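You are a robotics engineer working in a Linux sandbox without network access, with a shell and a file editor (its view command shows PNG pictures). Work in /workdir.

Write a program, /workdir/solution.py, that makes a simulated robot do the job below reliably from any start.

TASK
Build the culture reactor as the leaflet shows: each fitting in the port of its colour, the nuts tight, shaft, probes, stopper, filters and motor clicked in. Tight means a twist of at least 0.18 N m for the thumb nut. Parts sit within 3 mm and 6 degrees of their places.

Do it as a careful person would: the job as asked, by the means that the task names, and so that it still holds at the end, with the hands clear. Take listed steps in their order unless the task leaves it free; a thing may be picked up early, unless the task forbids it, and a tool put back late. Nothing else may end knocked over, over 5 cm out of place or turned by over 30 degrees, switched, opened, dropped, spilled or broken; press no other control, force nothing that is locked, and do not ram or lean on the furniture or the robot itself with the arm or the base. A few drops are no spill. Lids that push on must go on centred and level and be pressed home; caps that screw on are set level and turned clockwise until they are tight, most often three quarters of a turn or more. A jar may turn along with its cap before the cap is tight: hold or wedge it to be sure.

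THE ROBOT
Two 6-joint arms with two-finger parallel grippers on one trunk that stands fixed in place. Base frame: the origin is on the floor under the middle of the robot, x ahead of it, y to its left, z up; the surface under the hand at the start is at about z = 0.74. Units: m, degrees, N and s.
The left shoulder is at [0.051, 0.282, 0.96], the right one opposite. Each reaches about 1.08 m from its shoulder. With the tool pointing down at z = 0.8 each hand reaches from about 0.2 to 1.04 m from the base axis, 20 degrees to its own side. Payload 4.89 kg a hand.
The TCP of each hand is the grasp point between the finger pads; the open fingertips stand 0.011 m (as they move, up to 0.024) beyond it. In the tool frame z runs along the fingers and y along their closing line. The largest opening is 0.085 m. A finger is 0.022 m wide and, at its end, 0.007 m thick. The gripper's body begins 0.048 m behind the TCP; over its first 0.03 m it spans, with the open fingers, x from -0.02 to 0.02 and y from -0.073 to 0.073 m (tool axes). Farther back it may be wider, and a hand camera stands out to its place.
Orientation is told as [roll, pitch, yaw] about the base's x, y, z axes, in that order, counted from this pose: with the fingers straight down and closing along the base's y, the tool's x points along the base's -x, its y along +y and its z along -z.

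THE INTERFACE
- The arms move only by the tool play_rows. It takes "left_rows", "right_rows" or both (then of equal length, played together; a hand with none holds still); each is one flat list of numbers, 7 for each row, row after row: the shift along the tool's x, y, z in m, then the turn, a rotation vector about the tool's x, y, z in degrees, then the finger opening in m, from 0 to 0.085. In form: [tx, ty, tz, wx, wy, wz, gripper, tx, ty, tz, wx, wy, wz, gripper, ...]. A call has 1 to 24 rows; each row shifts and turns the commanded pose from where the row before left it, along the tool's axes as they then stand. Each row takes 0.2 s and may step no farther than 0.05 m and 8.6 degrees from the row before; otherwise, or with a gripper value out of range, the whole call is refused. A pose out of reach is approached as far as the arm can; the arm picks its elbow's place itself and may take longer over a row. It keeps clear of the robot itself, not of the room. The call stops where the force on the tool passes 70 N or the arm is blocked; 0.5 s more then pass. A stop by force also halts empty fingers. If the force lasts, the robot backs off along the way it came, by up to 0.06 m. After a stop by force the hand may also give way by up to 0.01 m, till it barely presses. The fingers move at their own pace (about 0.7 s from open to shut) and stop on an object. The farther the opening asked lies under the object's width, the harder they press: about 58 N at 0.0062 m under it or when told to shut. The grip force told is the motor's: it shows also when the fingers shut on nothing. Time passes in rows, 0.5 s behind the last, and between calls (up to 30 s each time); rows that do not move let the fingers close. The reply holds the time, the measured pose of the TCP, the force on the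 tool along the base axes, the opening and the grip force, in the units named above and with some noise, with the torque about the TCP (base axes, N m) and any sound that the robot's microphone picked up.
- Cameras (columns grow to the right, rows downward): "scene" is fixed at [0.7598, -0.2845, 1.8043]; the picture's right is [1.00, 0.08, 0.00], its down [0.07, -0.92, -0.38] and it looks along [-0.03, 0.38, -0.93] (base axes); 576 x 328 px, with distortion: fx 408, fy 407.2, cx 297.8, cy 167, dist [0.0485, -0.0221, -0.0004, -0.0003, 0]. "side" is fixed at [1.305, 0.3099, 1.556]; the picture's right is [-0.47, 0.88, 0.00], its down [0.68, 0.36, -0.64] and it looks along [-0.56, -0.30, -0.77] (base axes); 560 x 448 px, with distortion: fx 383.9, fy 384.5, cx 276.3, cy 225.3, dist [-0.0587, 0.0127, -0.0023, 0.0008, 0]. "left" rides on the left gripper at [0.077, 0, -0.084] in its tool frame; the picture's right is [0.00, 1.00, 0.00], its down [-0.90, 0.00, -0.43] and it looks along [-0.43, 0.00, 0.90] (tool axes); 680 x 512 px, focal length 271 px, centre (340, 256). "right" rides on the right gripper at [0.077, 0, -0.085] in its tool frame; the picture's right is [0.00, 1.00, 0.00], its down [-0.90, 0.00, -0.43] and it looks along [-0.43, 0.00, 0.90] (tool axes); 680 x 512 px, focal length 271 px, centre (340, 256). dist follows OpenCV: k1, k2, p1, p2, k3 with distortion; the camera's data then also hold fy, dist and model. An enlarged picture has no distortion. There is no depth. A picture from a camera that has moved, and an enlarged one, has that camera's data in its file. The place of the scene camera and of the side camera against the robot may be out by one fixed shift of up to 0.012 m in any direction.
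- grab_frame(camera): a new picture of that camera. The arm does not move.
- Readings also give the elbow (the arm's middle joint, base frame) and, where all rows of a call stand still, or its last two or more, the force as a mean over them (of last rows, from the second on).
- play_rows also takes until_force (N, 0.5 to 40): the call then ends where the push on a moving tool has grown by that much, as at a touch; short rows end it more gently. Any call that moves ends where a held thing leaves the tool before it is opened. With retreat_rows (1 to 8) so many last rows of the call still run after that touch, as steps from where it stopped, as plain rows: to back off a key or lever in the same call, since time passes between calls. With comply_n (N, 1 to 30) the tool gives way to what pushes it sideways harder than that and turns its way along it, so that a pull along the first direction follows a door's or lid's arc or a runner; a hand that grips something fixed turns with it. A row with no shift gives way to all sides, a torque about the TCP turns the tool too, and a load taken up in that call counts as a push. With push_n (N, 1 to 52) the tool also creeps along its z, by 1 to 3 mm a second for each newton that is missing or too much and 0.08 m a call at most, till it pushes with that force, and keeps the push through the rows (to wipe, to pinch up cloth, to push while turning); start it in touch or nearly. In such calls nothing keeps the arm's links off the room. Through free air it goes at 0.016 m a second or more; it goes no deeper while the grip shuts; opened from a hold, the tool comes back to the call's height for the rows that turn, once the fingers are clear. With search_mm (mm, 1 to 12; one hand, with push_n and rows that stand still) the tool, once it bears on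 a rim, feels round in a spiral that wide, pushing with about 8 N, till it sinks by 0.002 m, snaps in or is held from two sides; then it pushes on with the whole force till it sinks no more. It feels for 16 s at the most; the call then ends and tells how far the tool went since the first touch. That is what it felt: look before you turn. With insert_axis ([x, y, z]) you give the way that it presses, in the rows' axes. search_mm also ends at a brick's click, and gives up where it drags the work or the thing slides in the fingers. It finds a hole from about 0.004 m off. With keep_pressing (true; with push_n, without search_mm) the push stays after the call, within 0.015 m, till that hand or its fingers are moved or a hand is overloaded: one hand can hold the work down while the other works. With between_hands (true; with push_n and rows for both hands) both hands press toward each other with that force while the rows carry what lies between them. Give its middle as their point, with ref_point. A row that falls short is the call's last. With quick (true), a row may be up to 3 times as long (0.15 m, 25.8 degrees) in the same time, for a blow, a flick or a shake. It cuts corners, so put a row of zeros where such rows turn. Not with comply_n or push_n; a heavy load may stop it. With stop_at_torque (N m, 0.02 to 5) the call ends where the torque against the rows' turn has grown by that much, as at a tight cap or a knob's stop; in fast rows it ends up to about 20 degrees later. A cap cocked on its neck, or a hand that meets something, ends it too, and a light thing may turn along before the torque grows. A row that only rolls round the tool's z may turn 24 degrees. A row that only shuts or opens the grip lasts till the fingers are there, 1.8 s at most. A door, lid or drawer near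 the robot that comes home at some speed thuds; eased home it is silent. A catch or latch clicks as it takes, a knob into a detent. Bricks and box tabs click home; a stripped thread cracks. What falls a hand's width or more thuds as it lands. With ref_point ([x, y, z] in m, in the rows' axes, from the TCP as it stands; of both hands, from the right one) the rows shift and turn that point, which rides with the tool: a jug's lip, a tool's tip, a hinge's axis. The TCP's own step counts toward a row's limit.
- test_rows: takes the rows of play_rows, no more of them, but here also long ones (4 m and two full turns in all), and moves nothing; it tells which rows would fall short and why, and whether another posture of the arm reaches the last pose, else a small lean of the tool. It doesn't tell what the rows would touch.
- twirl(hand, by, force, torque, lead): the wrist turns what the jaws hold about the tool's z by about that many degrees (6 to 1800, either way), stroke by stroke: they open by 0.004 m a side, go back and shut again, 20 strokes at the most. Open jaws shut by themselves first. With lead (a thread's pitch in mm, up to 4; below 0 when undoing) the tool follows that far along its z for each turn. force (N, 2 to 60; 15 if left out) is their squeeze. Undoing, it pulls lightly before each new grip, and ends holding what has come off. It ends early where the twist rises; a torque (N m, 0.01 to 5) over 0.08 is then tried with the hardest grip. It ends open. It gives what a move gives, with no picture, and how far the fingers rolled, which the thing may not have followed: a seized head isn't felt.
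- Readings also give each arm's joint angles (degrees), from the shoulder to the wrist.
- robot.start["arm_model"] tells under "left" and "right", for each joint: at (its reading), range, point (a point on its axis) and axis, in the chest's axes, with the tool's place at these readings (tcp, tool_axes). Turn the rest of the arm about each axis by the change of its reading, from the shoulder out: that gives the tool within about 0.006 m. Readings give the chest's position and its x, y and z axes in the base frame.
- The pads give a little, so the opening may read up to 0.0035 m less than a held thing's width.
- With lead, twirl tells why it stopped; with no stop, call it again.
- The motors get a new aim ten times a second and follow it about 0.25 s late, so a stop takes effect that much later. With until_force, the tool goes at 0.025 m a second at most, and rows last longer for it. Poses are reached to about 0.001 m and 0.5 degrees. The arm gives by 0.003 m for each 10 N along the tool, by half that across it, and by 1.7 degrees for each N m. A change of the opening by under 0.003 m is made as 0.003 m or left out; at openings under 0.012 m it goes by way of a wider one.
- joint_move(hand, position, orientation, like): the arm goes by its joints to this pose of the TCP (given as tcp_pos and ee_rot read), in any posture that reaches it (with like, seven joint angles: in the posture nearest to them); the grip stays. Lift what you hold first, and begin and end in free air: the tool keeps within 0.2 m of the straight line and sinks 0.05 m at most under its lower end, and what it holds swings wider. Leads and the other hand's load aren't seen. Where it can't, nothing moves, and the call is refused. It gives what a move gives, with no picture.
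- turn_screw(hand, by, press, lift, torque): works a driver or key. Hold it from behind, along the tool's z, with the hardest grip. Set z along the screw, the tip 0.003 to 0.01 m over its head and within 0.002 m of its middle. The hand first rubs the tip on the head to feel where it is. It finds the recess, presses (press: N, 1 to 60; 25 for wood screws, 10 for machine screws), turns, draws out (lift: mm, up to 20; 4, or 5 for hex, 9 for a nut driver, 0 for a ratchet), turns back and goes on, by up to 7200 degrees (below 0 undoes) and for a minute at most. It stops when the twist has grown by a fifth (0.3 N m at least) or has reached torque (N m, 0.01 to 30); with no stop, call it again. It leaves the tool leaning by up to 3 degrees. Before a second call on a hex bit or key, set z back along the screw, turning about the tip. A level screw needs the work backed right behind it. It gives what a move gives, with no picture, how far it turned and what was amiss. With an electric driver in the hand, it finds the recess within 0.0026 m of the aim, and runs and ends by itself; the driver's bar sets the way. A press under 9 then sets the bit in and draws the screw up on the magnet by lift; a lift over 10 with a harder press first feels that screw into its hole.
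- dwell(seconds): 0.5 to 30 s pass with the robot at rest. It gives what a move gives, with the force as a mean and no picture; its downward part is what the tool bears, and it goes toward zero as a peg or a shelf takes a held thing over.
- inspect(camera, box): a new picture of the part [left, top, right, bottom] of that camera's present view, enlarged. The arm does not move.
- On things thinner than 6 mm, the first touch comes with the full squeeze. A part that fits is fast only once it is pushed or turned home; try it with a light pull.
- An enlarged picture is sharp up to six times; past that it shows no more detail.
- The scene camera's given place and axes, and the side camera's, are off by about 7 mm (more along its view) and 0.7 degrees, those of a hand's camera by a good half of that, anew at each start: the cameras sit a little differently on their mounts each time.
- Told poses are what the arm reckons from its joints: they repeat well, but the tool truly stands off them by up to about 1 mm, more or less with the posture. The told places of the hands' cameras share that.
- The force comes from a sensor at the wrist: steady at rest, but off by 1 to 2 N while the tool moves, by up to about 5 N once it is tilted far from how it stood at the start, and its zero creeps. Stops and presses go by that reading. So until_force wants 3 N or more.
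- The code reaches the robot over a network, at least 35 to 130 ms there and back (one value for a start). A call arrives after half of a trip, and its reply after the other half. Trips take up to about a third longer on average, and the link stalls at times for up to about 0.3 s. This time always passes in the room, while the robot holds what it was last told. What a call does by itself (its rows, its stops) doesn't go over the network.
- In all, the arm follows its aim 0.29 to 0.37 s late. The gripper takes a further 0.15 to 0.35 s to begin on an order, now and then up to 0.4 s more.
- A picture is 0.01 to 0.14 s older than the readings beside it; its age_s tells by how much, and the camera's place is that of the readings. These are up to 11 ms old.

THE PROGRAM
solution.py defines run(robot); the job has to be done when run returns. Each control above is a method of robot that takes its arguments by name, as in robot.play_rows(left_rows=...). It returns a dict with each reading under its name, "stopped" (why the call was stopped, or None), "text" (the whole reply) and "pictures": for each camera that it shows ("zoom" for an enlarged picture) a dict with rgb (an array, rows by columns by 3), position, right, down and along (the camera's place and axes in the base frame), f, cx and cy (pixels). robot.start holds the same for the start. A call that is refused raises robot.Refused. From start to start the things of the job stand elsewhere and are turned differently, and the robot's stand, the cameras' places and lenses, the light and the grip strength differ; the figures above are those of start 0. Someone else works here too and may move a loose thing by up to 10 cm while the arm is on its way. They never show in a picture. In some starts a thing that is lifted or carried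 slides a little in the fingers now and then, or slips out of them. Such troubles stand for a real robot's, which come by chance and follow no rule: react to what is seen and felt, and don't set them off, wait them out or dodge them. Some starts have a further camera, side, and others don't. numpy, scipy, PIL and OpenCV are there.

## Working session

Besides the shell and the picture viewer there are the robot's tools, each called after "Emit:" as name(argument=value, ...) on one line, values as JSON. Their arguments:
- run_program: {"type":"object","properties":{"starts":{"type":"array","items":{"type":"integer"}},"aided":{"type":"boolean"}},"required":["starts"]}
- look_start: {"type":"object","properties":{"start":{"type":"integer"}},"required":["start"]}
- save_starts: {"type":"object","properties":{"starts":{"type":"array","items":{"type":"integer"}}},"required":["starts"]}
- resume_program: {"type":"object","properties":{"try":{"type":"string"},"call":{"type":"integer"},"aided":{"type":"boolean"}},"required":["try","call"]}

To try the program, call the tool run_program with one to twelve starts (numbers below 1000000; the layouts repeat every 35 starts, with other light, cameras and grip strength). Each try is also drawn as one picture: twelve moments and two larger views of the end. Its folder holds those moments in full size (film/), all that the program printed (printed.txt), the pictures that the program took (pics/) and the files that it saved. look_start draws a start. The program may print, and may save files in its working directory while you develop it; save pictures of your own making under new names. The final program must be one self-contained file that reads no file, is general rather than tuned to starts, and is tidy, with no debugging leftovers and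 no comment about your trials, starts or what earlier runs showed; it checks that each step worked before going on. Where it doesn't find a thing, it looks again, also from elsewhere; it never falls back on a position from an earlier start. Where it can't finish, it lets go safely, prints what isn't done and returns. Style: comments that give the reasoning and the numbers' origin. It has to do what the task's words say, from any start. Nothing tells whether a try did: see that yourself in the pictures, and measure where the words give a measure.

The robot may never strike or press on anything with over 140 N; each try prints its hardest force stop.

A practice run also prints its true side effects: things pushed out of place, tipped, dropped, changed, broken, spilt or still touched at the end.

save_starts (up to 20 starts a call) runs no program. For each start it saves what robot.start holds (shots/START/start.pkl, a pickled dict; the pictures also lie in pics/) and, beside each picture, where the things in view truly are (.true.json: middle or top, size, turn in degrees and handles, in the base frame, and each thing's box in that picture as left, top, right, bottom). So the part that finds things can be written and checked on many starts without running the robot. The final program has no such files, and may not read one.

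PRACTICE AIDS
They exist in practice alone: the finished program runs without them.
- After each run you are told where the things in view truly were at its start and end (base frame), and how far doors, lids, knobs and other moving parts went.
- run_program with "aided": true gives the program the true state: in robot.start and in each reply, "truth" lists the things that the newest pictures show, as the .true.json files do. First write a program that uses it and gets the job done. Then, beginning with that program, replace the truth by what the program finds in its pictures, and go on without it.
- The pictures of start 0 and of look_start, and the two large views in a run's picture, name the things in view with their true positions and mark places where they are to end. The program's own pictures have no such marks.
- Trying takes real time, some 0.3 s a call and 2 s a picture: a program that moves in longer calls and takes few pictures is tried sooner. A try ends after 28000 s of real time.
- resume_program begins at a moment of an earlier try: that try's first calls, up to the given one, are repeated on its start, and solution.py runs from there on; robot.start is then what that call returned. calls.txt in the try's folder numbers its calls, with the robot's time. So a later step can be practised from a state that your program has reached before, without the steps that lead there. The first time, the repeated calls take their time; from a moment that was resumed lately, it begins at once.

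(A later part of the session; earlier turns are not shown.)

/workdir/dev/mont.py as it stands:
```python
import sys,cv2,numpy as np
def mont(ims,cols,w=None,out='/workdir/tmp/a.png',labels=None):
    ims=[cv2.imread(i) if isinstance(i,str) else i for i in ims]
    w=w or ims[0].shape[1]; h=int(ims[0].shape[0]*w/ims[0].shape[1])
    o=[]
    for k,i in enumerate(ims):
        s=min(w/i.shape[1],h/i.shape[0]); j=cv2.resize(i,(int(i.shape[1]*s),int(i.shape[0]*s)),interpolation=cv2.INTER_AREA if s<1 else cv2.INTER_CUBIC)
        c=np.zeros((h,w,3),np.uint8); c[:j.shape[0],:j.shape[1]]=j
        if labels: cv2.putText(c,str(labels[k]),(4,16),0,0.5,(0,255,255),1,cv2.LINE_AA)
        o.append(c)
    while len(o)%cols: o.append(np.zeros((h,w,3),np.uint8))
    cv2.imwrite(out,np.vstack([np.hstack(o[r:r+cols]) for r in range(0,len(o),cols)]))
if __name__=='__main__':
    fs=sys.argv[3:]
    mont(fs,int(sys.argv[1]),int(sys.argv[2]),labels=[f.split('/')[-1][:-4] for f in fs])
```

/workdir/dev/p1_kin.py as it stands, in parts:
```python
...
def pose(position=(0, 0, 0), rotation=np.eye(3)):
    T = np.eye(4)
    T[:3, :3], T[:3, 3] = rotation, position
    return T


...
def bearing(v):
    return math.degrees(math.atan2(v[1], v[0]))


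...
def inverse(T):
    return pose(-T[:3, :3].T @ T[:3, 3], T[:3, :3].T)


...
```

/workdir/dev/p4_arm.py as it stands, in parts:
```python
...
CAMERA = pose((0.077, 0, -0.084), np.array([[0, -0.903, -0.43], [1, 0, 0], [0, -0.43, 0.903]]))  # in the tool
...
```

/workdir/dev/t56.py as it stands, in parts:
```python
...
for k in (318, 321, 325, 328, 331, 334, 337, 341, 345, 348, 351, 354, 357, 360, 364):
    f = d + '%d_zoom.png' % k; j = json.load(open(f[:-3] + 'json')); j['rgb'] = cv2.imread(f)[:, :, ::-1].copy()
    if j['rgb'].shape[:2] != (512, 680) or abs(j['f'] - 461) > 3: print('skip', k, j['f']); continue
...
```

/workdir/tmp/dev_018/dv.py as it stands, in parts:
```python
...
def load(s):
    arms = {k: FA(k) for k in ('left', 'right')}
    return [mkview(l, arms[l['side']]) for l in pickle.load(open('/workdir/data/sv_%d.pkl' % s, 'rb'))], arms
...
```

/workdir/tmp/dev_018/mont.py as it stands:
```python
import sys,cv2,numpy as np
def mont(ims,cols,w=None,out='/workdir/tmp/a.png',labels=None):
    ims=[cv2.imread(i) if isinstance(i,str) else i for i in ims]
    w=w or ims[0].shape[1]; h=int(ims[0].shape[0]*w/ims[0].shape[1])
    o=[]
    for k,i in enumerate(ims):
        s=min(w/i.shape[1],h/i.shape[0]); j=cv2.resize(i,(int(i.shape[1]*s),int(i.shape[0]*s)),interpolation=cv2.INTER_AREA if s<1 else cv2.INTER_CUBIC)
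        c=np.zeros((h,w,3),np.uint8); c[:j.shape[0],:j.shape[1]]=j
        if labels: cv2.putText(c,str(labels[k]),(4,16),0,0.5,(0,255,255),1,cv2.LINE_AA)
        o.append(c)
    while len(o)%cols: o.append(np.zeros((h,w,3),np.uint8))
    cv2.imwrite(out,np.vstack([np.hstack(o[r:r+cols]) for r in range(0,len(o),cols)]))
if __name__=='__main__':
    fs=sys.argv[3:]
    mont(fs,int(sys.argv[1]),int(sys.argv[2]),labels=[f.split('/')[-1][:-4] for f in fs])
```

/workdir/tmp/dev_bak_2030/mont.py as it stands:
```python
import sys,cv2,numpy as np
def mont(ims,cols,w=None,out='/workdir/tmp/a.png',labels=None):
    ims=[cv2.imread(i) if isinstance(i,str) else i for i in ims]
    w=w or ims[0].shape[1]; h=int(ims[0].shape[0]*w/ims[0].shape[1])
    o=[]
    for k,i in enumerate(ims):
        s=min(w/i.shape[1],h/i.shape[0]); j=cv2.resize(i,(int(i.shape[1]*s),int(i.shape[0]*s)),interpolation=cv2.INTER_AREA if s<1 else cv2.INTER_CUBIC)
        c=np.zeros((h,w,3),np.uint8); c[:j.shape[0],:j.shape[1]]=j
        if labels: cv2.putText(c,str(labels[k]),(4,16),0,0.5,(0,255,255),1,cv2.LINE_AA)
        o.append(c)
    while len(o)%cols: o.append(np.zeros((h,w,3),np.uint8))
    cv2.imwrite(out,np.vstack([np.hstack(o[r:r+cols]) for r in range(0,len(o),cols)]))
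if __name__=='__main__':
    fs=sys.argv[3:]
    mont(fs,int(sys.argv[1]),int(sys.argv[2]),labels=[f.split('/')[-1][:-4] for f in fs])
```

View /workdir/runs/045_start204/film.png

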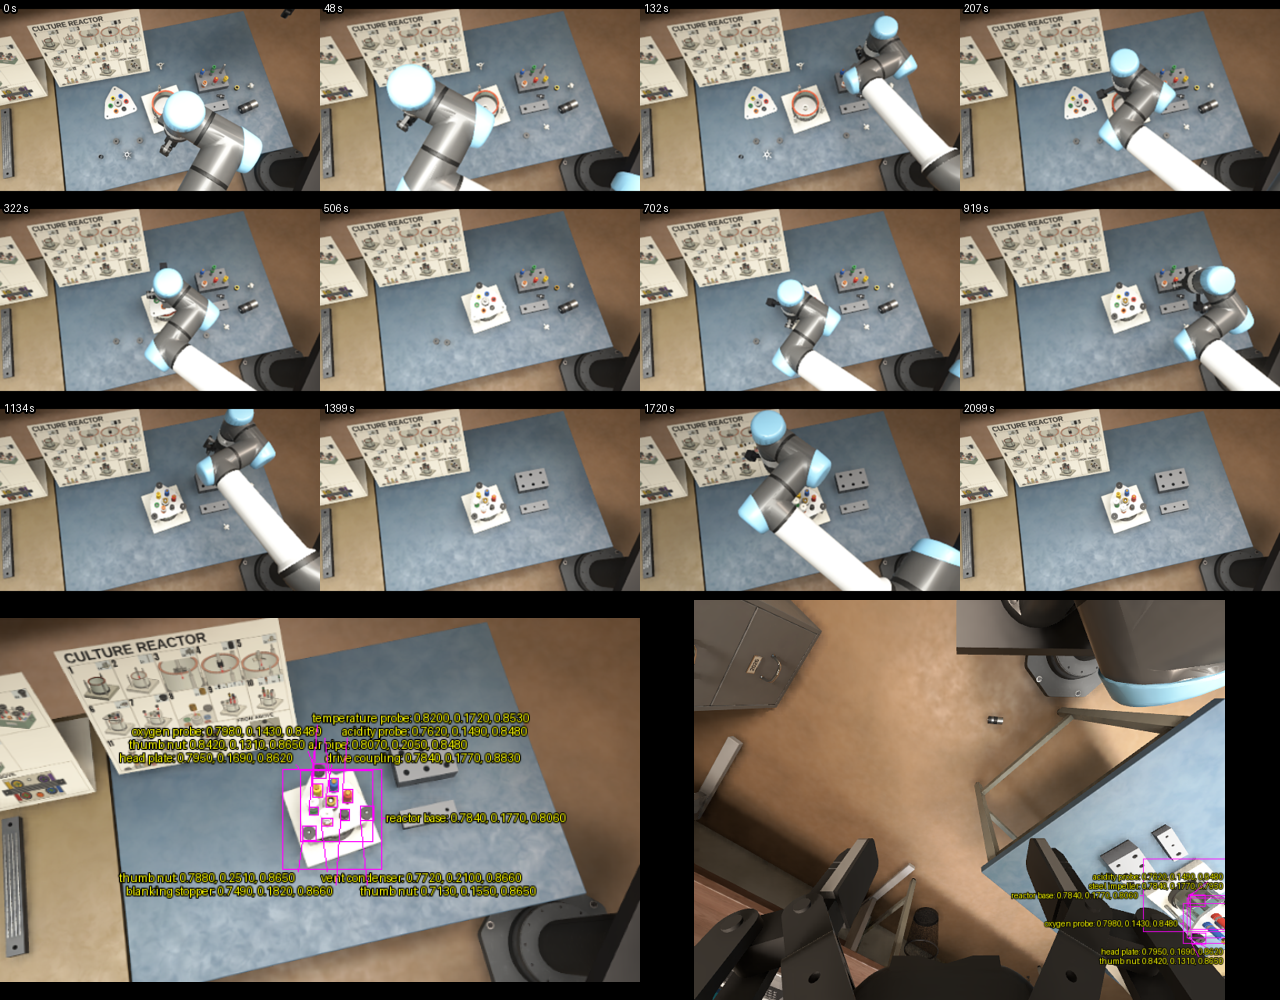

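```bash
cd /workdir/dev; ls ../runs/045_start201/pics/*_zoom.png | sed 's/.*\///; s/_zoom.png//' | sort -n | awk '$1>=631' | tr '\n' ' '; P=../runs/045_start201/pics; L=$(ls $P/*_zoom.png | sed 's/.*\///; s/_zoom.png//' | sort -n | awk '$1>=634' | head -12); ./py mont.py 4 400 $(for n in $L; do echo $P/${n}_zoom.png; done); cat ../runs/045_start201/printed.txt | head -20; ls ../runs/045_start201
```

```text
631 634 641 643 653 658 660 669 671 682 692 695 698 702 705 709 712 716 724 727 729 738 741 743 750 752 760 765 768 771 774 777 780 784 787 790 793 796 800 803 806 809 813 816 820 826 829 832 836 839 842 845 848 851 854 857 861 864 868 883 886 889 892 stirrer shaft, attempt 1: the blanking stopper is not where it was
oxygen probe, attempt 1: the oxygen probe did not go in
oxygen probe, attempt 2: the oxygen probe did not go in
oxygen probe, attempt 3: the oxygen probe did not go in
oxygen probe, attempt 4: the oxygen probe did not go in
oxygen probe, attempt 5: the oxygen probe did not go in
oxygen probe, attempt 6: the oxygen probe is not where it was
oxygen probe, attempt 7: there is no way to bring the oxygen probe to its place
oxygen probe, attempt 8: there is no way to bring the oxygen probe to its place
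Stopped: the oxygen probe could not be fitted. Not fitted: oxygen probe, acidity probe, vent condenser, air pipe, filter, filter, motor
calls.txt
film
film.png
pics
printed.txt
solution.py
```

View /workdir/tmp/a.png

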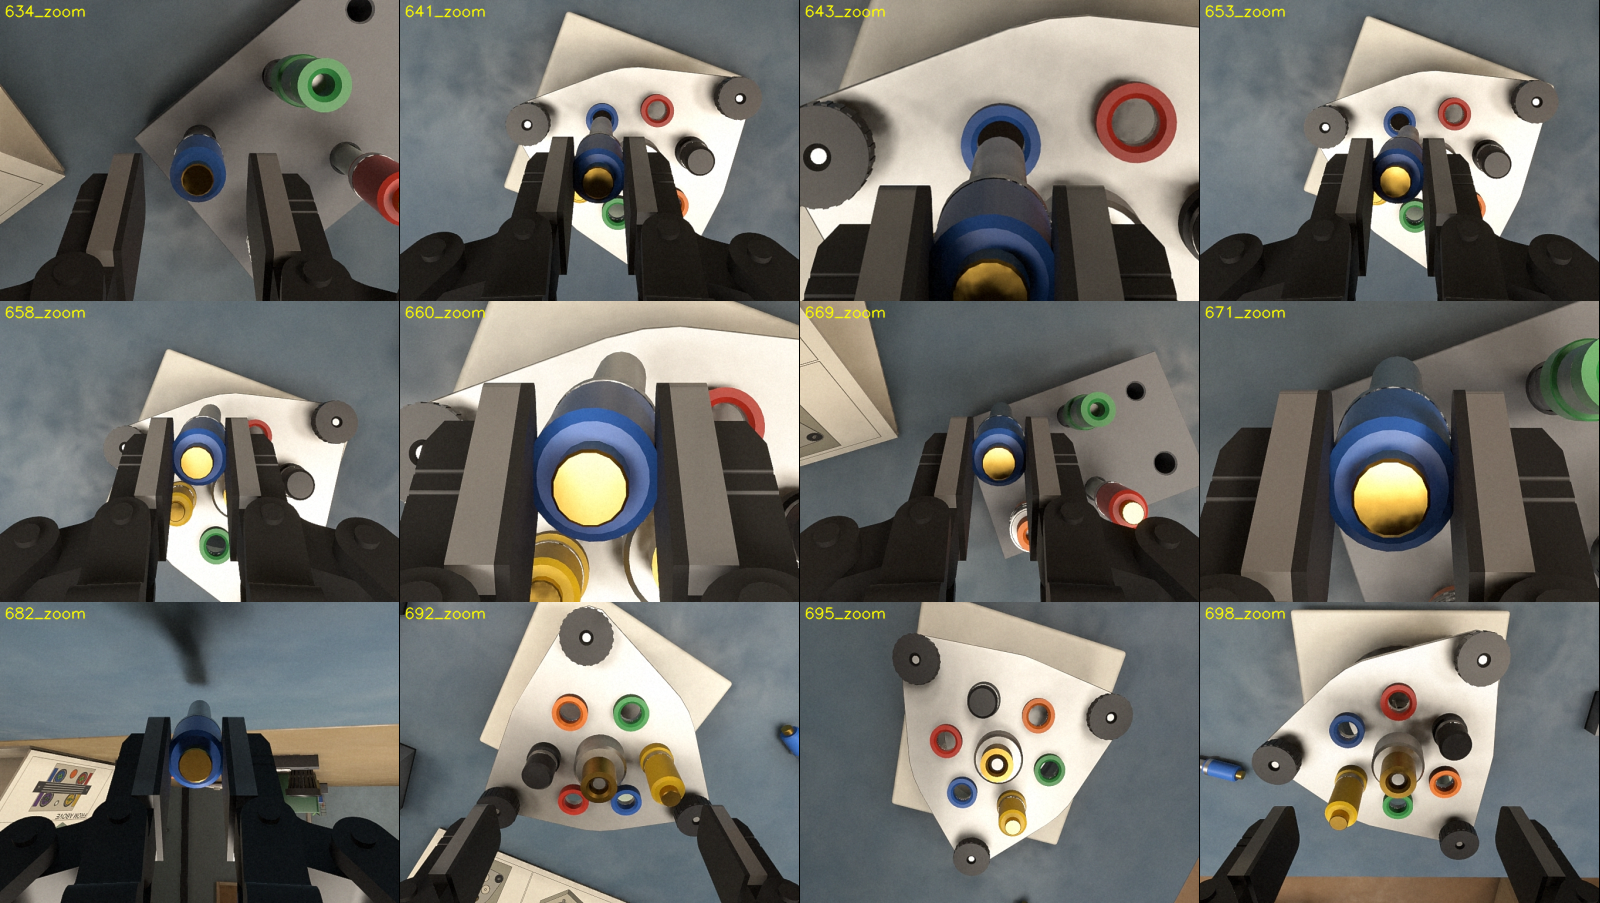

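```bash
cd /workdir/dev; cat > t58.py <<'EOF'
import sys, glob, os, json
from p7_job import *
np.set_printoptions(precision=1, suppress=True)
d = '/workdir/runs/%s/pics/' % sys.argv[1]; lo, hi = int(sys.argv[2]), int(sys.argv[3])
for f in sorted(glob.glob(d + '*_zoom.json'), key=lambda f: int(os.path.basename(f).split('_')[0])):
    n = int(os.path.basename(f).split('_')[0])
    if lo <= n <= hi:
        j = json.load(open(f)); told = pose(j['position'], np.array([j['right'], j['down'], j['along']]).T); at = told @ inverse(CAMERA)
        print(n, at[:3, 3] * 1000, 'z', np.round(at[:3, 2], 3).tolist(), 'yaw %.0f' % bearing(-at[:3, 0]), [k for k in j if k not in ('position','right','down','along','f','cx','cy')] if n == lo else '')
EOF
./py t58.py 045_start201 631 770; ls /workdir/runs/045_start201/pics | grep -v zoom | head
```

```text
631 [846.9 -76.4 934.1] z [0.291, 0.168, -0.942] yaw 30 ['age_s']
634 [852.1 -68.8 896.1] z [0.059, -0.369, -0.928] yaw 99 
641 [ 852.8  206.7 1003.4] z [0.339, -0.161, -0.927] yaw 155 
643 [ 852.8  206.7 1003.5] z [0.339, -0.161, -0.927] yaw 155 
653 [ 852.   204.2 1005.2] z [0.351, -0.155, -0.924] yaw 155 
658 [ 850.6  206.3 1012.1] z [0.507, -0.24, -0.828] yaw 155 
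660 [ 850.6  206.3 1012.1] z [0.507, -0.24, -0.828] yaw 155 
669 [846.7 -65.5 927.3] z [0.269, -0.489, -0.83] yaw 118 
671 [846.7 -65.5 927.3] z [0.269, -0.489, -0.83] yaw 118 
682 [890.6 368.8 802.3] z [0.628, 0.349, -0.696] yaw 30 
692 [819.3 195.1 937.8] z [0.001, 0.002, -1.0] yaw -15 
695 [ 836.6  218.9 1041.2] z [0.002, 0.006, -1.0] yaw 60 
698 [825.  192.8 938.1] z [-0.002, 0.002, -1.0] yaw 135 
702 [ 795.2  187.1 1042.2] z [0.002, 0.003, -1.0] yaw -165 
705 [822.8 197.4 938.8] z [-0.006, 0.0, -1.0] yaw -90 
709 [944.8 361.1 882.2] z [-0.006, 0.0, -1.0] yaw -90 
712 [939.9 357.6 877.6] z [-0.006, 0.0, -1.0] yaw -90 
716 [896.1 373.3 809.6] z [0.4, 0.23, -0.887] yaw 29 
724 [851.3 -54.6 913.3] z [-0.013, -0.866, -0.5] yaw 89 
727 [851.7 -53.8 923.6] z [-0.036, -0.669, -0.743] yaw 91 
729 [851.7 -53.8 923.6] z [-0.036, -0.669, -0.743] yaw 91 
738 [ 850.9  220.4 1010.2] z [0.236, -0.616, -0.752] yaw 117 
741 [ 852.9  219.1 1016. ] z [0.217, -0.583, -0.783] yaw 116 
743 [ 852.9  219.1 1016.1] z [0.217, -0.583, -0.783] yaw 116 
750 [854.6 -56.5 930.8] z [-0.05, -0.625, -0.779] yaw 91 
752 [854.6 -56.5 930.8] z [-0.05, -0.625, -0.779] yaw 91 
760 [845.5 -76.5 933.9] z [0.297, 0.168, -0.94] yaw 30 
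765 [ 683.7 -438.9 1126.1] z [-0.142, 0.0, -0.99] yaw 0 
768 [ 880.1 -417.3 1156.5] z [0.237, 0.001, -0.972] yaw 0 
000_left.json
000_left.png
000_right.json
000_right.png
000_scene.json
000_scene.png
000_side.json
000_side.png
```

```bash
cd /workdir/dev; cat p3_vision.py; cat dv.py; sed -n 225,330p p2_world.py
```

```text
from p2_world import *


# ---------------------------------------------------------------- pictures

# Colours as (log R/G, log B/G), read from pictures of the kit; light and cameras shift them by up to about 0.2.
COLOURS = {'red': (1.2, -0.1), 'blue': (-0.75, 0.7), 'yellow': (0.17, -1.25), 'green': (-0.95, -0.75),
           'orange': (0.63, -0.7), 'gasket': (0.8, -0.42), 'black': (0.0, 0.0)}


def sample(image, uv):
    """Values between pixels; 0 outside the picture."""
    flat = uv.reshape(-1, 2).astype(np.float32)
    rows = np.resize(flat, (len(flat) // 1024 + 1, 1024, 2))  # OpenCV takes no very long single row
    values = cv2.remap(image, rows, None, cv2.INTER_LINEAR).reshape(-1, *image.shape[2:])
    return values[:len(flat)].reshape(*uv.shape[:-1], *image.shape[2:])


def slopes(image):
    return cv2.Scharr(image, -1, 1, 0, scale=1 / 32), cv2.Scharr(image, -1, 0, 1, scale=1 / 32)


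def edge_grain(image, noise):
    """Edge strength (0 to 1) times the cosine and the sine of twice the edge normal's direction, and the strength
    itself. In the first two, edges that run any way at random average to 0."""
    gx, gy = slopes(image)
    xx, yy, xy = (cv2.transform(product, np.ones((1, 3))) for product in (gx * gx, gy * gy, gx * gy))
    return cv2.merge([value / (xx + yy + np.float32(noise)) for value in (xx - yy, 2 * xy, xx + yy)])


class View:
    """One picture of a hand camera, with the hand as it stood."""

    def __init__(self, picture, arm):
        u, _, vt = np.linalg.svd(np.stack([picture['right'], picture['down'], picture['along']], 1))
        self.told, self.arm = pose(picture['position'], u @ vt), arm
        self.f, self.centre = picture['f'], np.array([picture['cx'], picture['cy']])
        self.rgb, self.size = picture['rgb'], np.array(picture['rgb'].shape[1::-1])
        self.hand = Thing('hand', hand_shape(round(arm.opening / MM)), arm.at)
        self.grains = {}

    @property
    def T(self):
        return self.told @ self.arm.camera_fix

    def project(self, points):
        seen = apply(inverse(self.T), points)
        return seen[..., :2] / np.maximum(seen[..., 2:], 0.01) * self.f + self.centre

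    def inside(self, uv, border=0):
        return ((uv > border) & (uv < self.size - 1 - border)).all(-1)

    def pixel(self, point):
        """The size of a pixel at that point."""
        return max(apply(inverse(self.T), point)[2], 0.05) / self.f

    def image(self):
        """The root of the brightness, whose noise is much the same in light and shade."""
        return cv2.GaussianBlur(np.sqrt(self.rgb.astype(np.float32) + 4), (0, 0), 0.8)

    def blurred(self, sigma):
        return cv2.GaussianBlur(self.image, (0, 0), sigma)

    def chroma(self):
        logs = np.log(cv2.GaussianBlur(self.rgb, (0, 0), 1).astype(np.float32) + 8)
        return logs[..., [0, 2]] - logs[..., [1]]

    def grain(self, level):
        """The edges at 1 / 2^level of the picture's size, and the slope that counts as half an edge."""
        if level not in self.grains:
            image = self.image
            for _ in range(level):
                image = cv2.pyrDown(image)
            gx, gy = slopes(image)
            noise = max(8 * np.median((gx * gx + gy * gy)[::4, ::4].sum(2)), 0.02)
            self.grains[level] = cv2.GaussianBlur(edge_grain(image, noise), (0, 0), 0.7), math.sqrt(noise)
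        return self.grains[level]

    def unhidden(self, points, things):
        eye, free = self.T[:3, 3], np.ones(len(points), bool)
        middle = points.mean(0)
        spread, way = np.linalg.norm(points - middle, axis=1).max(), unit(middle - eye)
        for thing in [self.hand, *things]:
            if np.linalg.norm(np.cross(thing.middle - eye, way)) < thing.shape.ball[1] + spread:
                back = inverse(thing.T)
                slack = -1.5 * MM if thing is self.hand else 0.25 * MM
                free &= ~thing.shape.hides(apply(back, points), apply(back, eye), slack)
        return free

    def outline(self, thing, others, gap):
        """The thing's visible edge points, where they show, and the edges' normals there."""
        points, ways = thing.shape.outline(apply(inverse(thing.T), self.T[:3, 3]), gap)
        points, ways = apply(thing.T, points), ways @ thing.T[:3, :3].T
        uv = self.project(points)
        along = (self.project(points + 0.1 * MM * ways) - uv) * self.pixel(thing.middle) / (0.1 * MM)
        # A line that points nearly at the camera keeps fewer of its points, so that they do not crowd in the picture.
        tally = np.cumsum(np.minimum(2 * np.linalg.norm(along, axis=1), 1))
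        keep = self.inside(uv, 3) & (np.diff(np.floor(tally + 0.5), prepend=0) > 0)
        if keep.any():
            keep[keep] = self.unhidden(points[keep], [thing, *others])
        return points[keep], uv[keep], unit(along[keep][:, ::-1] * [1, -1])


def agreement(thing, views, others, shifts=np.zeros((1, 3)), tolerance=0.4 * MM):
    """For each shift of the thing: the share of its visible outline that runs along edges in the pictures,
    within about the tolerance. Also gives that outline's length."""
    total, count = np.zeros(len(shifts)), 0
    gap = max(min(thing.shape.ball[1] / 9, 4 * tolerance), 1.5 * MM)
    for view in views:
        points, _, normals = view.outline(thing, others, gap)
        if len(points):
            level = int(np.clip(round(math.log2(tolerance / view.pixel(thing.middle))), 0, 4))
            grain = sample(view.grain(level)[0], view.project(points + shifts[:, None]) / 2 ** level)
            nx, ny = normals.T
            total += grain[..., 0] @ (nx * nx - ny * ny) + grain[..., 1] @ (2 * nx * ny)
            count += len(points)
    return total / max(count, 12), count * gap / max(len(views), 1)


def shift_grid(reach, step, first=(1, 0, 0), second=(0, 1, 0)):
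    k = np.arange(-math.ceil(reach / step), math.ceil(reach / step) + 1) * step
    a, b = np.meshgrid(k, k)
    near = np.hypot(a, b) < reach + step / 2
    return a[near][:, None] * first + b[near][:, None] * second


def loose_agreement(thing, views, others, reach, tolerance=0.4 * MM):
    """The agreement if each picture may be out by up to `reach` on its own, as a camera's place on its mount is.
    A thing that is mostly hidden gets less."""
    shifts = shift_grid(reach, max(reach / 4, 0.8 * tolerance))
    trials = [agreement(thing, [view], others, shifts, tolerance) for view in views]
    seen = sum(length for _, length in trials)
    return sum(scores.max() * length for scores, length in trials) / max(seen, min(5 * thing.shape.ball[1], 0.2))


def best_poses(thing, poses, views, others, shifts, tolerance):
    """Each pose with the shift that suits it best; the best of them come first."""
    trials = []
    for T in poses:
        scores = agreement(thing.moved(T), views, others, shifts, tolerance)[0]
        trials.append((scores.max(), shifted(T, shifts[scores.argmax()])))
    return [T for _, T in sorted(trials, key=lambda trial: -trial[0])]


def edge_offsets(view, uv, normals, reach):
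    """How many pixels along each normal the nearest good edge lies, and its weight."""
    steps = np.arange(-math.ceil(reach) - 2, math.ceil(reach) + 2.1, 0.5)
    profile = sample(view.image, uv[:, None] + steps[:, None] * normals[:, None])
    slope = np.linalg.norm(profile[:, 2:] - profile[:, :-2], axis=2)
    steps, noise = steps[1:-1], view.grain(0)[1]
    peak = (slope[:, 1:-1] >= slope[:, :-2]) & (slope[:, 1:-1] >= slope[:, 2:])
    strength = slope[:, 1:-1] ** 2 / (slope[:, 1:-1] ** 2 + (2 * noise) ** 2) * peak
    k, i = (strength * np.exp(-0.5 * (steps[1:-1] / reach) ** 2)).argmax(1), np.arange(len(uv))
    a, b, c = slope[i, k], slope[i, k + 1], slope[i, k + 2]
    offset = steps[k + 1] + 0.25 * (a - c) / np.minimum(a - 2 * b + c, -1e-6)
    return offset, strength[i, k] * view.inside(uv, reach + 2)


def refine(freedoms, views, others, reaches, arms=()):
    """Moves things, and the cameras of the given arms on their mounts, till outlines lie on edges.
    `freedoms` gives for each thing a 6 x n matrix: the shifts and turns (about its middle) that it may make,
    each as large as it is likely to be. `reaches` are the distances over which edges are sought, in turn."""
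    # The cameras are out by "a good half" of 7 mm and 0.7 degrees, says the robot's description.
    mount = np.diag([4 * MM] * 3 + [math.radians(0.4)] * 3)
    blocks = {**freedoms, **{arm: mount for arm in arms}}
    ends = np.cumsum([0] + [m.shape[1] for m in blocks.values()])
    place = {key: slice(a, b) for key, a, b in zip(blocks, ends, ends[1:])}
    gone = np.zeros(ends[-1])
    for reach in reaches:
        rows, offsets, weights = [], [], []
        for view, thing in itertools.product(views, freedoms):
            rest = [t for t in [*others, *freedoms] if t is not thing]
            pixel = view.pixel(thing.middle)
            points, uv, normals = view.outline(thing, rest, max(min(thing.shape.ball[1] / 25, 7 * pixel), 0.7 * MM))
            if len(points) < 6:
                continue
            offset, weight = edge_offsets(view, uv, normals, max(reach / pixel, 1.5))
            seen = apply(inverse(view.T), points)
            pull = np.c_[normals, -(normals * seen[:, :2]).sum(1) / seen[:, 2]] * view.f * pixel / seen[:, 2:]
            row = np.zeros((len(points), ends[-1]))
            if view.arm in arms:
                row[:, place[view.arm]] = -np.c_[pull, np.cross(seen, pull)] @ mount
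            pull = pull @ view.T[:3, :3].T
            row[:, place[thing]] = np.c_[pull, np.cross(points - thing.middle, pull)] @ freedoms[thing]
            # Neighbouring points err alike, so all of one outline count as some 25 of 0.12 mm or 0.4 pixels.
            error = max(0.12 * MM, 0.4 * pixel)
            rows.append(row / error)
            offsets.append(offset * pixel / error)
            weights.append(np.c_[weight * min(1, 25 / len(points)), 0 * weight + max(reach / error / 3, 1)])
        if not rows:
            return
        J, e, (weight, scale) = np.concatenate(rows), np.concatenate(offsets), np.concatenate(weights).T
        step = np.zeros(ends[-1])
        for _ in range(6):
            w = weight / (1 + ((e - J @ step) / scale) ** 2)
            step = np.linalg.solve(J.T @ (w[:, None] * J) + np.eye(len(step)), J.T @ (w * e) - gone)
        gone += step
        for key, matrix in blocks.items():
            change = matrix @ step[place[key]]
            change = pose(change[:3], Rotation.from_rotvec(change[3:]).as_matrix())
            if key in freedoms:
                key.T = pose(key.middle) @ change @ pose(-key.middle) @ key.T
            else:
                key.camera_fix = key.camera_fix @ change


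def freedom(across, up=0.0, yaw=0.0, tilt=0.0):
    """The freedom of a thing that rests on something level."""
    return np.diag([across, across, up, *np.radians([tilt, tilt, yaw])])
"""offline helpers"""
import pickle, time, sys
from p5_survey import *
from mont import mont
from tr import truth
class FA:
    def __init__(s, side): s.side = side; s.camera_fix = np.eye(4); s.opening = .085; s.at = np.eye(4); s.calibrated = False
def mkview(l, arm):
    arm.at, arm.opening = l['at'], l['opening']; T = l['told']
    return View(dict(position=T[:3, 3], right=T[:3, 0], down=T[:3, 1], along=T[:3, 2], f=l['f'], cx=l['centre'][0], cy=l['centre'][1], rgb=cv2.imdecode(l['jpg'], 1)), arm)
def load(s):
    arms = {k: FA(k) for k in ('left', 'right')}
    return [mkview(l, arms[l['side']]) for l in pickle.load(open('/workdir/data/sv_%d.pkl' % s, 'rb'))], arms
def overlay(v, things, others=(), k=1, gap=None):
    im = cv2.resize(np.ascontiguousarray(v.rgb[:, :, ::-1]), None, fx=k, fy=k, interpolation=cv2.INTER_CUBIC)
    for t in things:
        for u in v.outline(t, [o for o in [*things, *others] if o is not t], gap or 7 * v.pixel(t.middle) / k)[1]:
            cv2.circle(im, tuple(np.round(((u + .5) * k - .5) * 16).astype(int).tolist()), 10, (255, 0, 255), -1, cv2.LINE_AA, 4)
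    return im
def fixtxt(a): return '%s mm %s deg' % (np.round(a.camera_fix[:3, 3] * 1e3, 1), np.round(Rotation.from_matrix(a.camera_fix[:3, :3]).as_rotvec(degrees=True), 2))
def pack(v): return dict(side=v.arm.side, told=v.told, f=v.f, centre=v.centre, jpg=cv2.imencode('.jpg', v.rgb, [1, 96])[1], at=v.hand.T, opening=v.arm.opening if v.hand.shape is hand_shape(round(v.arm.opening / MM)) else .085, fix=v.arm.camera_fix)
def restore(state):
    w = World()
    for t, (n, T, lost, c) in zip(w.things, state): t.T, t.lost, t.carrier = T, lost, None if c is None else w.things[c]
    return w
def replay(tag, k):
    what, name, T, l, state, tr = pickle.load(open('/workdir/log/%s/v%03d.pkl' % (tag, k), 'rb')); a = FA(l['side']); a.camera_fix = l['fix']
    return name, T, mkview(l, a), restore(state), tr

@functools.lru_cache(maxsize=None)
def hand_shape(opening):
    """The gripper in the tool's frame, for an opening in whole mm; measured with the other hand's camera."""
    inner, tip = opening / 2, tip_length(opening * MM) / MM
    wide, shape = max(66, inner + 31), Shape().drum(-200, -100, 41)
    box = functools.partial(shape.block, edges=False)
    box((-20, -wide, -88), (20, wide, -62))        # knuckles
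    box((-30, -41, -105), (30, 41, -56))           # housing
    box((-20, -25, -62), (20, 25, -48))            # palm
    box((-57, -17, -125), (-35, 17, -84))          # socket for the lead
    box((58, -16, -121), (100, 16, -79))           # camera
    box((35, -7, -131), (65, 7, -103))             # its stalk
    for side in (1, -1):
        box((-11, side * inner, tip - 37.5), (11, side * (inner + 7.5), tip))
        box((-18, side * (inner + 1), -62), (18, side * (inner + 16), tip - 39))
        back = np.array([(0, inner + 13, tip - 6), (0, inner + 30, tip - 48), (0, wide, -62)]) * (1, side, 1)
        for a, b, half in zip(back, back[1:], (12, 15)):  # the finger's slanting back and the link behind it
            along = unit(a - b)
            axes = np.stack([(1, 0, 0), np.cross(along, (1, 0, 0)), along], 1)
            box((-half, 0, 0), (half, -12 * side, np.linalg.norm(a - b)), pose(b * MM, axes))
    return shape


class Kind:
    """A kind of part. It is `width` wide where the pads hold it, and the fingertips reach down to one of the
    heights `lows`, the first if there is room; `lying` gives others for when it lies. The hand may lean by up to
    `lean` when it puts the part in. `period` is the turn about its axis after which it looks the same (0: any
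    turn); `tilt` is that of its axis as the kit is laid out."""

    def __init__(self, shape, width, lows, lying=None, lean=0, period=0, tilt=0, count=1):
        self.shape, self.lean, self.period, self.tilt, self.count = shape, lean, period, tilt, count
        self.width, self.keyed = width * MM, period == 360
        self.lows, self.lying = np.array(lows) * MM, np.array(lying or lows) * MM
        self.length = shape.skin[:, 2].max()
        self.stands = shape.rims[0][3] > 7 * MM  # whether its foot is wide enough to stand it on
        stretches = [d for d in shape.drums if abs(2 * d[4] - self.width) < 0.1 * MM and not d[:2].any()]
        self.core = np.concatenate([np.arange(*d[2:4], 1 * MM) for d in stretches])[:, None] * UP  # its axis there
        self.narrowest = 2 * (stretches[0][5] or stretches[0][4])  # the pads may close in between blades

    def pinches(self):
        """The part as so many other kinds, one for each place by which it can be lifted, those near its middle first."""
        places = [(2 * r, low) for x, y, bottom, top, r, _ in np.array(self.shape.drums) / MM if r > 4 and top - bottom > 8
                  and not (x or y) for low in np.arange(bottom - 6, top - 5, 8 if top - bottom < 30 else 14)]
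        places.sort(key=lambda place: abs(place[1] + 11 - self.length / MM / 2))
        return [Kind(self.shape, width, [low], period=self.period) for width, low in places]

    def corners(self):
        return np.r_[self.shape.outline(UP, 2 * MM)[0], np.zeros((1, 3))]

    def rest(self, tilt, spin):
        """Its pose at that tilt and turn about its axis, with its middle over the origin and its lowest point at 0."""
        R = turn((0, 1, 0), tilt) @ turn(UP, spin)
        return pose((-R[0, 2] * self.length / 2, 0, -(self.corners @ R[2]).min()), R)

    def rests(self):
        """The tilts of its axis in which it stays on a level top: on each side of its profile's hull that it
        would have to be tipped off by 10 degrees or more."""
        drums = np.array(self.shape.drums)
        weights = (drums[:, 3] - drums[:, 2]) * drums[:, 4] ** 2
        centre = np.array([0, np.average(drums[:, 2:4].mean(1), weights=weights)])
        corners = np.array([(side * r, z) for _, _, *ends, r, _ in drums for z in ends for side in (1, -1)])
        hull, tilts = ConvexHull(corners), []
        for ends, (across, along, offset) in zip(hull.simplices, hull.equations):
            height = -(centre[1] * along + offset)
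            spread = (corners[ends] - centre) @ (along, -across)
            if across > -1e-6 and min(spread.max(), -spread.min()) > height * math.tan(math.radians(10)):
                tilts.append(abs(math.degrees(math.atan2(across, -along))))
        return sorted(tilts, key=lambda tilt: abs(tilt - 90))


def ring_shape(radius, height, hole):
    return Shape().turned([(0, radius), (height, radius)]).rim(height, hole)


def nut_shape():
    return Shape().turned([(0, 7.5), (7, 7.5), (7, 13), (18, 13)]).rim(0, 4.3).rim(18, 3.4)


def shaft_shape():
    return Shape().turned([(0, 3.6), (1.5, 5), (119.5, 5), (121, 3.6)])


def filter_shape():
    profile = [(0, 1.7), (2, 3), (9.6, 3), (10, 4), (12, 12.5), (21, 12.5), (23.6, 4), (24, 3), (31, 2.5)]
    return Shape().turned(profile).rim(15.5, 12.5).rim(17.5, 12.5)


def stopper_shape():
    return Shape().turned([(0, 4), (2, 6), (14, 6), (14, 9), (32.4, 9), (34, 7.4)]).rim(15.8, 9).rim(20, 9)


def condenser_shape():
    shape = Shape().turned([(0, 4), (2, 6), (40, 6), (40, 9), (56, 9), (56, 11), (73, 11), (73, 7.5), (86, 7.5)])
    return shape.rim(86, 4.5).spot('orange', 86, 6, count=4)


def air_pipe_shape():
    shape = Shape().turned([(0, 4), (2, 6), (75, 6), (75, 9), (91, 9), (91, 7.5), (121, 7.5)])
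    return shape.rim(108, 7.5).rim(121, 4.5).spot('green', 121, 6, count=4)


def motor_shape():
```

```bash
cd /workdir/dev; P=../runs/045_start201/pics; ./py mont.py 4 400 $(for n in 716 724 727 729 738 741 743 750 752 760; do echo $P/${n}_zoom.png; done); tail -n 30 /workdir/log/rp_045_start204/log.txt | grep -v " off \|risen" | cut -c1-200
```

```text
466/0s   pic 917 DIVERGED 559
466/0s   rests 0.00 0.00 differ 90
466/0s fit thumb nut [762.5, 194.1, 749.0] by [-3.0, -12.0, 0.0] tilt 0.0 agree 0.00 #71
469/0s   pic 920 DIVERGED 708
469/0s   rests 0.00 0.00 differ 90
469/0s fit thumb nut [825.9, 146.4, 749.0] by [-3.0, -12.0, 0.0] tilt 0.0 agree 0.00 #72
473/0s   pic 924 DIVERGED 353
473/0s   rests 0.26 0.34 differ 11
475/0s   pic 927 DIVERGED 384
479/0s   pic 930 DIVERGED 355
482/0s   pic 933 DIVERGED 280
482/0s   scrutiny motor False [702.5, 201.8, 759.0] tilt 90 agree 0.35
482/0s   scrutiny motor True [708.6, 195.6, 782.4] tilt 139 agree 0.55
482/0s scrutinised [701.9, 183.4, 740.0] 0.52 #73 #74 #75
482/0s clutter [[690.0, 193.0, 740.0], [708.0, -74.0, 740.0], [642.0, 82.0, 758.0], [642.0, 82.0, 740.0], [762.0, 139.0, 740.0], [825.0, 142.0, 740.0], [735.0, -47.0, 740.0], [810.0, 67.0, 740.0]]
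485/0s   pic 936 DIVERGED 337
487/0s   pic 939 DIVERGED 492
489/0s   pic 942 DIVERGED 493
489/0s   scrutiny plastic impeller False [683.8, 168.0, 759.7] tilt 90 agree 0.00
489/0s   scrutiny thumb nut False [683.8, 168.0, 752.8] tilt 90 agree 0.00
489/0s   scrutiny drive coupling False [683.8, 168.0, 749.8] tilt 90 agree 0.00
489/0s   scrutiny blanking stopper False [683.8, 168.0, 748.8] tilt 90 agree 0.00
489/0s   scrutiny filter False [683.8, 168.0, 752.3] tilt 90 agree 0.00
489/0s   scrutiny plastic impeller True [684.0, 168.0, 751.1] tilt 8 agree 0.00
489/0s   scrutiny thumb nut True [683.9, 168.0, 749.9] tilt 8 agree 0.00
489/0s   scrutiny drive coupling True [683.9, 168.0, 750.3] tilt 8 agree 0.00
489/0s   scrutiny blanking stopper True [683.9, 168.0, 757.4] tilt 8 agree 0.00
489/0s   scrutiny filter True [683.9, 168.0, 755.5] tilt 8 agree 0.00
489/0s scrutinised [690.0, 193.0, 740.0] 0.00 #76 #77 #78
493/0s   pic 945 DIVERGED 342
```

View /workdir/tmp/a.png

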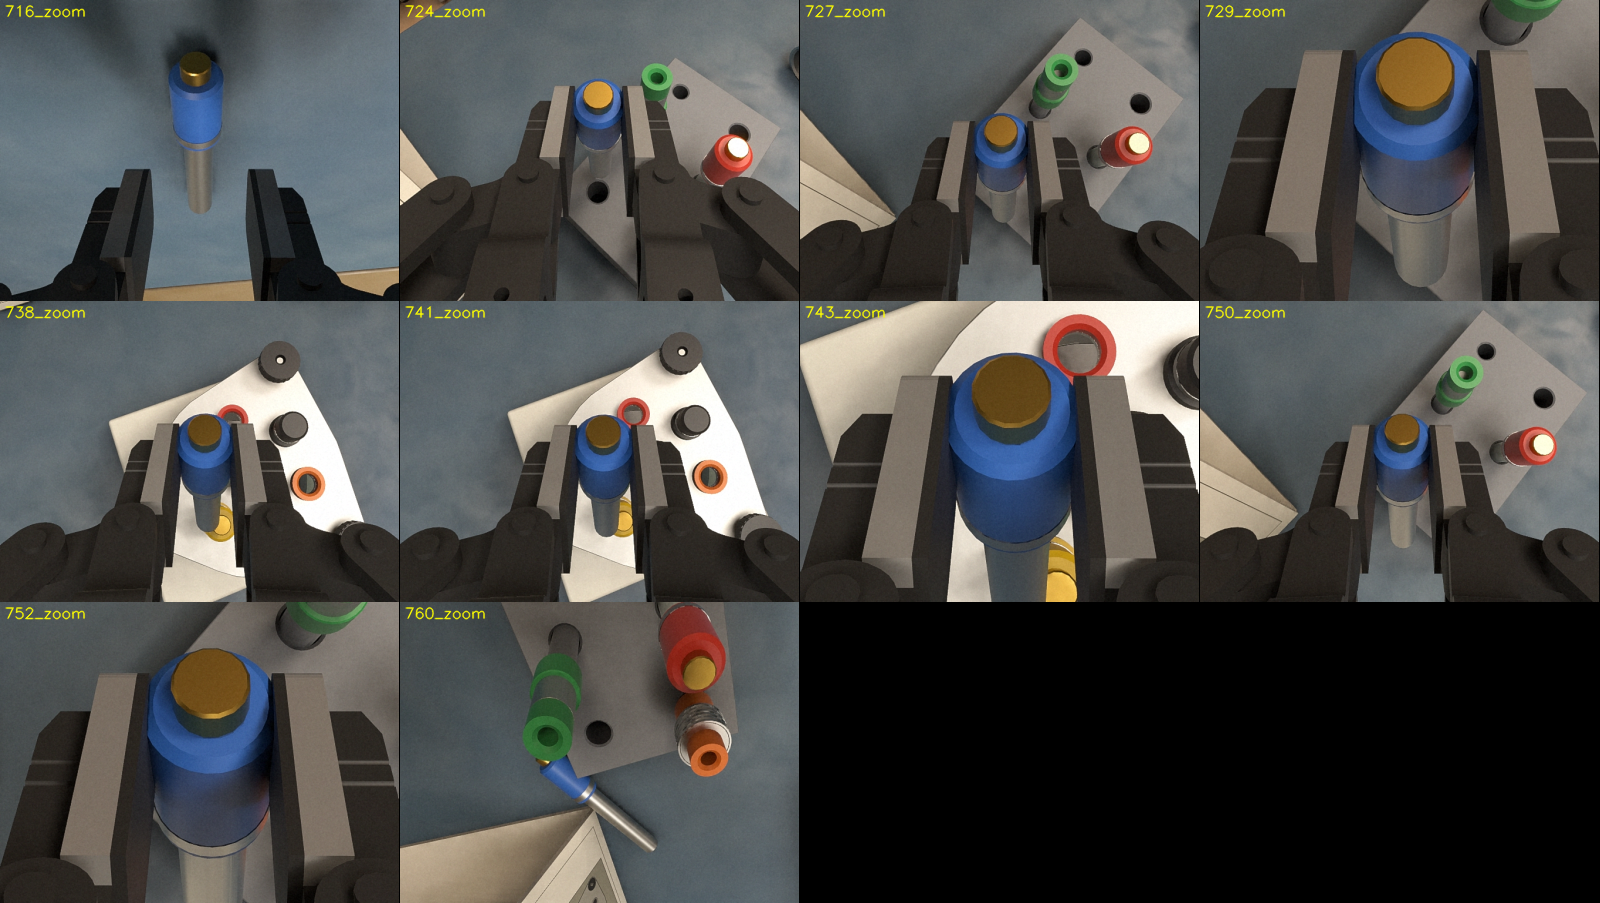

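```bash
cd /workdir/dev; grep -n "def probe_shape" -A10 p2_world.py; sed -n 1,150p p2_world.py
```

```text
214:def probe_shape(stem, colour):
215-    head = [(0, 6), (0, 9), (32, 9), (34, 7), (34, 4.5), (40, 4.5)]
216-    shape = Shape().turned([(0, 4), (2, 6), *[(stem + z, r) for z, r in head]])
217-    return shape.rim(stem + 1.8, 9).rim(stem + 6, 9).spot(colour, stem + 34, 7, count=4)
218-
219-
220-def leaflet_shape():
221-    """An A3 sheet on a stand, leaning back by 30 degrees; the origin is the middle of its lower edge."""
222-    shape = Shape(margin=15).block((-210, 0, 0), (210, 1, 300), pose(rotation=turn((1, 0, 0), -30)))
223-    return shape.block((-210, 150, 0), (210, 191, 250), edges=False)
224-
from p1_kin import *


# ---------------------------------------------------------------- shapes
# One description of each thing serves to find it in pictures and to keep the hand off it. All sizes are in mm
# and were measured on the kit with the hand camera; the origin is the middle of the underside, z points up.

def within(points, box, border):
    inside = (points > box[0] - border) & (points < box[1] + border)
    return functools.reduce(np.logical_and, np.moveaxis(inside, -1, 0))


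def bounds(points):
    return np.array([(column.min(), column.max()) for column in points.T]).T


class Shape:
    def __init__(self, margin=0):
        self.margin = margin * MM  # extra room that the hand leaves it
        self.drums = []    # x, y, bottom, top, radius, inner radius (above 0 for the glass, which hides nothing)
        self.blocks = []   # pose, half sizes
        self.rims = []     # circles that show as edges: x, y, z, radius
        self.bends = []    # blunt circles: x, y, z, radius, and the profile's steps before and after them
        self.flanks = []   # turned faces, which show by their outline: x, y, z0, r0, z1, r1
        self.creases = []  # straight edges: both ends
        self.spots = []    # point, colour

    def turned(self, profile, at=(0, 0)):
        """Adds a turned body from its (height, radius) corners, bottom to top. Blunt corners hardly show,
        except against the background."""
        sides = np.diff(profile, axis=0)
        for k, (z, r) in enumerate(profile):
            if k in (0, len(sides)) or angle(sides[k - 1], sides[k]) > 55:
                self.rim(z, r, at)
            else:
                self.bends.append(np.r_[np.array([*at, z, r]) * MM, sides[k - 1], sides[k]])
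        for (z0, r0), (z1, r1) in zip(profile, profile[1:]):
            if z1 > z0:
                self.flanks.append(np.array([*at, z0, r0, z1, r1]) * MM)
                self.drum(z0, z1, min(r0, r1), at)
        return self

    def rim(self, z, r, at=(0, 0)):
        self.rims.append(np.array([*at, z, r]) * MM)
        return self

    def drum(self, bottom, top, r, at=(0, 0), inner=0):
        self.drums.append(np.array([*at, bottom, top, r, inner]) * MM)
        return self

    def block(self, low, high, T=np.eye(4), edges=True):
        low, high = np.array(low) * MM, np.array(high) * MM
        self.blocks.append((T @ pose((low + high) / 2), np.abs(high - low) / 2))
        if edges:
            for axis, a, b in itertools.product(range(3), (0, 1), (0, 1)):
                ends = [np.where(np.roll([e, a, b], axis), high, low) for e in (0, 1)]
                self.creases.append(apply(T, ends))
        return self

    def spot(self, colour, z, r=0, at=(0, 0), count=1):
        for a in np.arange(count) * 360 / count:
            self.spots.append(((np.array([*at, z]) + r * heading(a)) * MM, colour))
        return self

    def add(self, other, T):
        """Adds another shape that stands upright in the pose T."""
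        def moved(x, y, z):
            return apply(T, (x, y, z))
        self.drums += [np.r_[moved(*d[:3]), d[3] + T[2, 3], d[4:]] for d in other.drums]
        self.rims += [np.r_[moved(*rim[:3]), rim[3]] for rim in other.rims]
        self.bends += [np.r_[moved(*bend[:3]), bend[3:]] for bend in other.bends]
        self.flanks += [np.r_[moved(*f[:3]), f[3], f[4] + T[2, 3], f[5]] for f in other.flanks]
        self.blocks += [(T @ B, half) for B, half in other.blocks]
        self.creases += [apply(T, ends) for ends in other.creases]
        self.spots += [(apply(T, point), colour) for point, colour in other.spots]

    def pieces(self):
        """Points all over the surface of each drum and block, closer together on the thinner ones."""
        def spread(a, b, gap):
            return np.linspace(a, b, max(2, math.ceil((b - a) / gap) + 1))
        points = []
        for x, y, bottom, top, r, inner in self.drums:
            gap = np.clip(r / 2, 4 * MM, 14 * MM)
            rings = [(z, r) for z in spread(bottom, top, gap)] + [(z, inner or r / 2) for z in (bottom, top)]
            points.append(np.array([(x + s * math.cos(a), y + s * math.sin(a), z)
                                    for z, s in rings for a in spread(0, 2 * math.pi, gap / s)[1:]]))
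        for T, half in self.blocks:
            gap = np.clip(half.min(), 4 * MM, 14 * MM)
            grid = np.stack(np.meshgrid(*[spread(-h, h, gap) for h in half]), -1).reshape(-1, 3)
            points.append(apply(T, grid[(np.abs(grid) > half - 1e-6).any(1)]))
        return points

    def skin(self):
        return np.concatenate(self.pieces)

    def box(self):
        return bounds(self.skin)

    def ball(self):
        """Middle and radius of a ball round the shape."""
        return self.box.mean(0), np.linalg.norm(self.skin - self.box.mean(0), axis=1).max()

    def distance(self, points, cap):
        """Distance from the surface, up to `cap`; below 0 inside."""
        distance, near = np.full(len(points), cap), within(points, self.box, cap)
        if not near.any():
            return distance
        points = points[near]
        excess = [np.abs(apply(inverse(T), points)) - half for T, half in self.blocks]
        for x, y, bottom, top, r, inner in self.drums:
            out = np.hypot(points[:, 0] - x, points[:, 1] - y)
            across = np.maximum(out - r, inner - out) if inner else out - r
            excess.append(np.stack([across, np.maximum(bottom - points[:, 2], points[:, 2] - top)], 1))
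        each = [np.linalg.norm(np.maximum(e, 0), axis=1) + np.minimum(e.max(1), 0) for e in excess]
        distance[near] = np.minimum(np.min(each, 0), cap)
        return distance

    def hides(self, points, eye, slack):
        """Which points lie behind the shape, shrunk by `slack`, as seen from the eye."""
        def slab(start, ray, low, high):
            ray = np.where(np.abs(ray) < 1e-9, 1e-9, ray)
            a, b = (low - start) / ray, (high - start) / ray
            return np.minimum(a, b), np.maximum(a, b)
        ray, hidden = eye - points, np.zeros(len(points), bool)
        for T, half in self.blocks:
            enter, leave = slab(apply(inverse(T), points), ray @ T[:3, :3], slack - half, half - slack)
            enter, leave = enter.max(1), leave.min(1)
            hidden |= (np.maximum(enter, 0) < leave) & (leave < 1)  # a block round the eye is the camera's housing
        drums = np.array([d for d in self.drums if not d[5]])
        if len(drums):
            x, y, bottom, top, r, _ = drums.T
            dx, dy, flat = points[:, :1] - x, points[:, 1:2] - y, (ray[:, :2] ** 2).sum(1, keepdims=True) + 1e-12
            nearest = -(dx * ray[:, :1] + dy * ray[:, 1:2]) / flat
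            half = np.sqrt(np.maximum(nearest ** 2 - (dx * dx + dy * dy - (r - slack) ** 2) / flat, 0))
            enter, leave = slab(points[:, 2:], ray[:, 2:], bottom + slack, top - slack)
            enter, leave = np.maximum(enter, nearest - half), np.minimum(leave, nearest + half)
            hidden |= (np.maximum(enter, 0) < np.minimum(leave, 1)).any(1)
        return hidden

    def outline(self, eye, gap):
        """Points, `gap` apart, on all lines that may show as edges from the eye, and the lines' directions."""
        def middles(length):
            n = max(1, round(length / gap))
            return (np.arange(n)[:, None] + 0.5) / n
        points, ways, lines = [], [], list(self.creases)
        for x, y, z, r, *steps in self.rims + self.bends:
```

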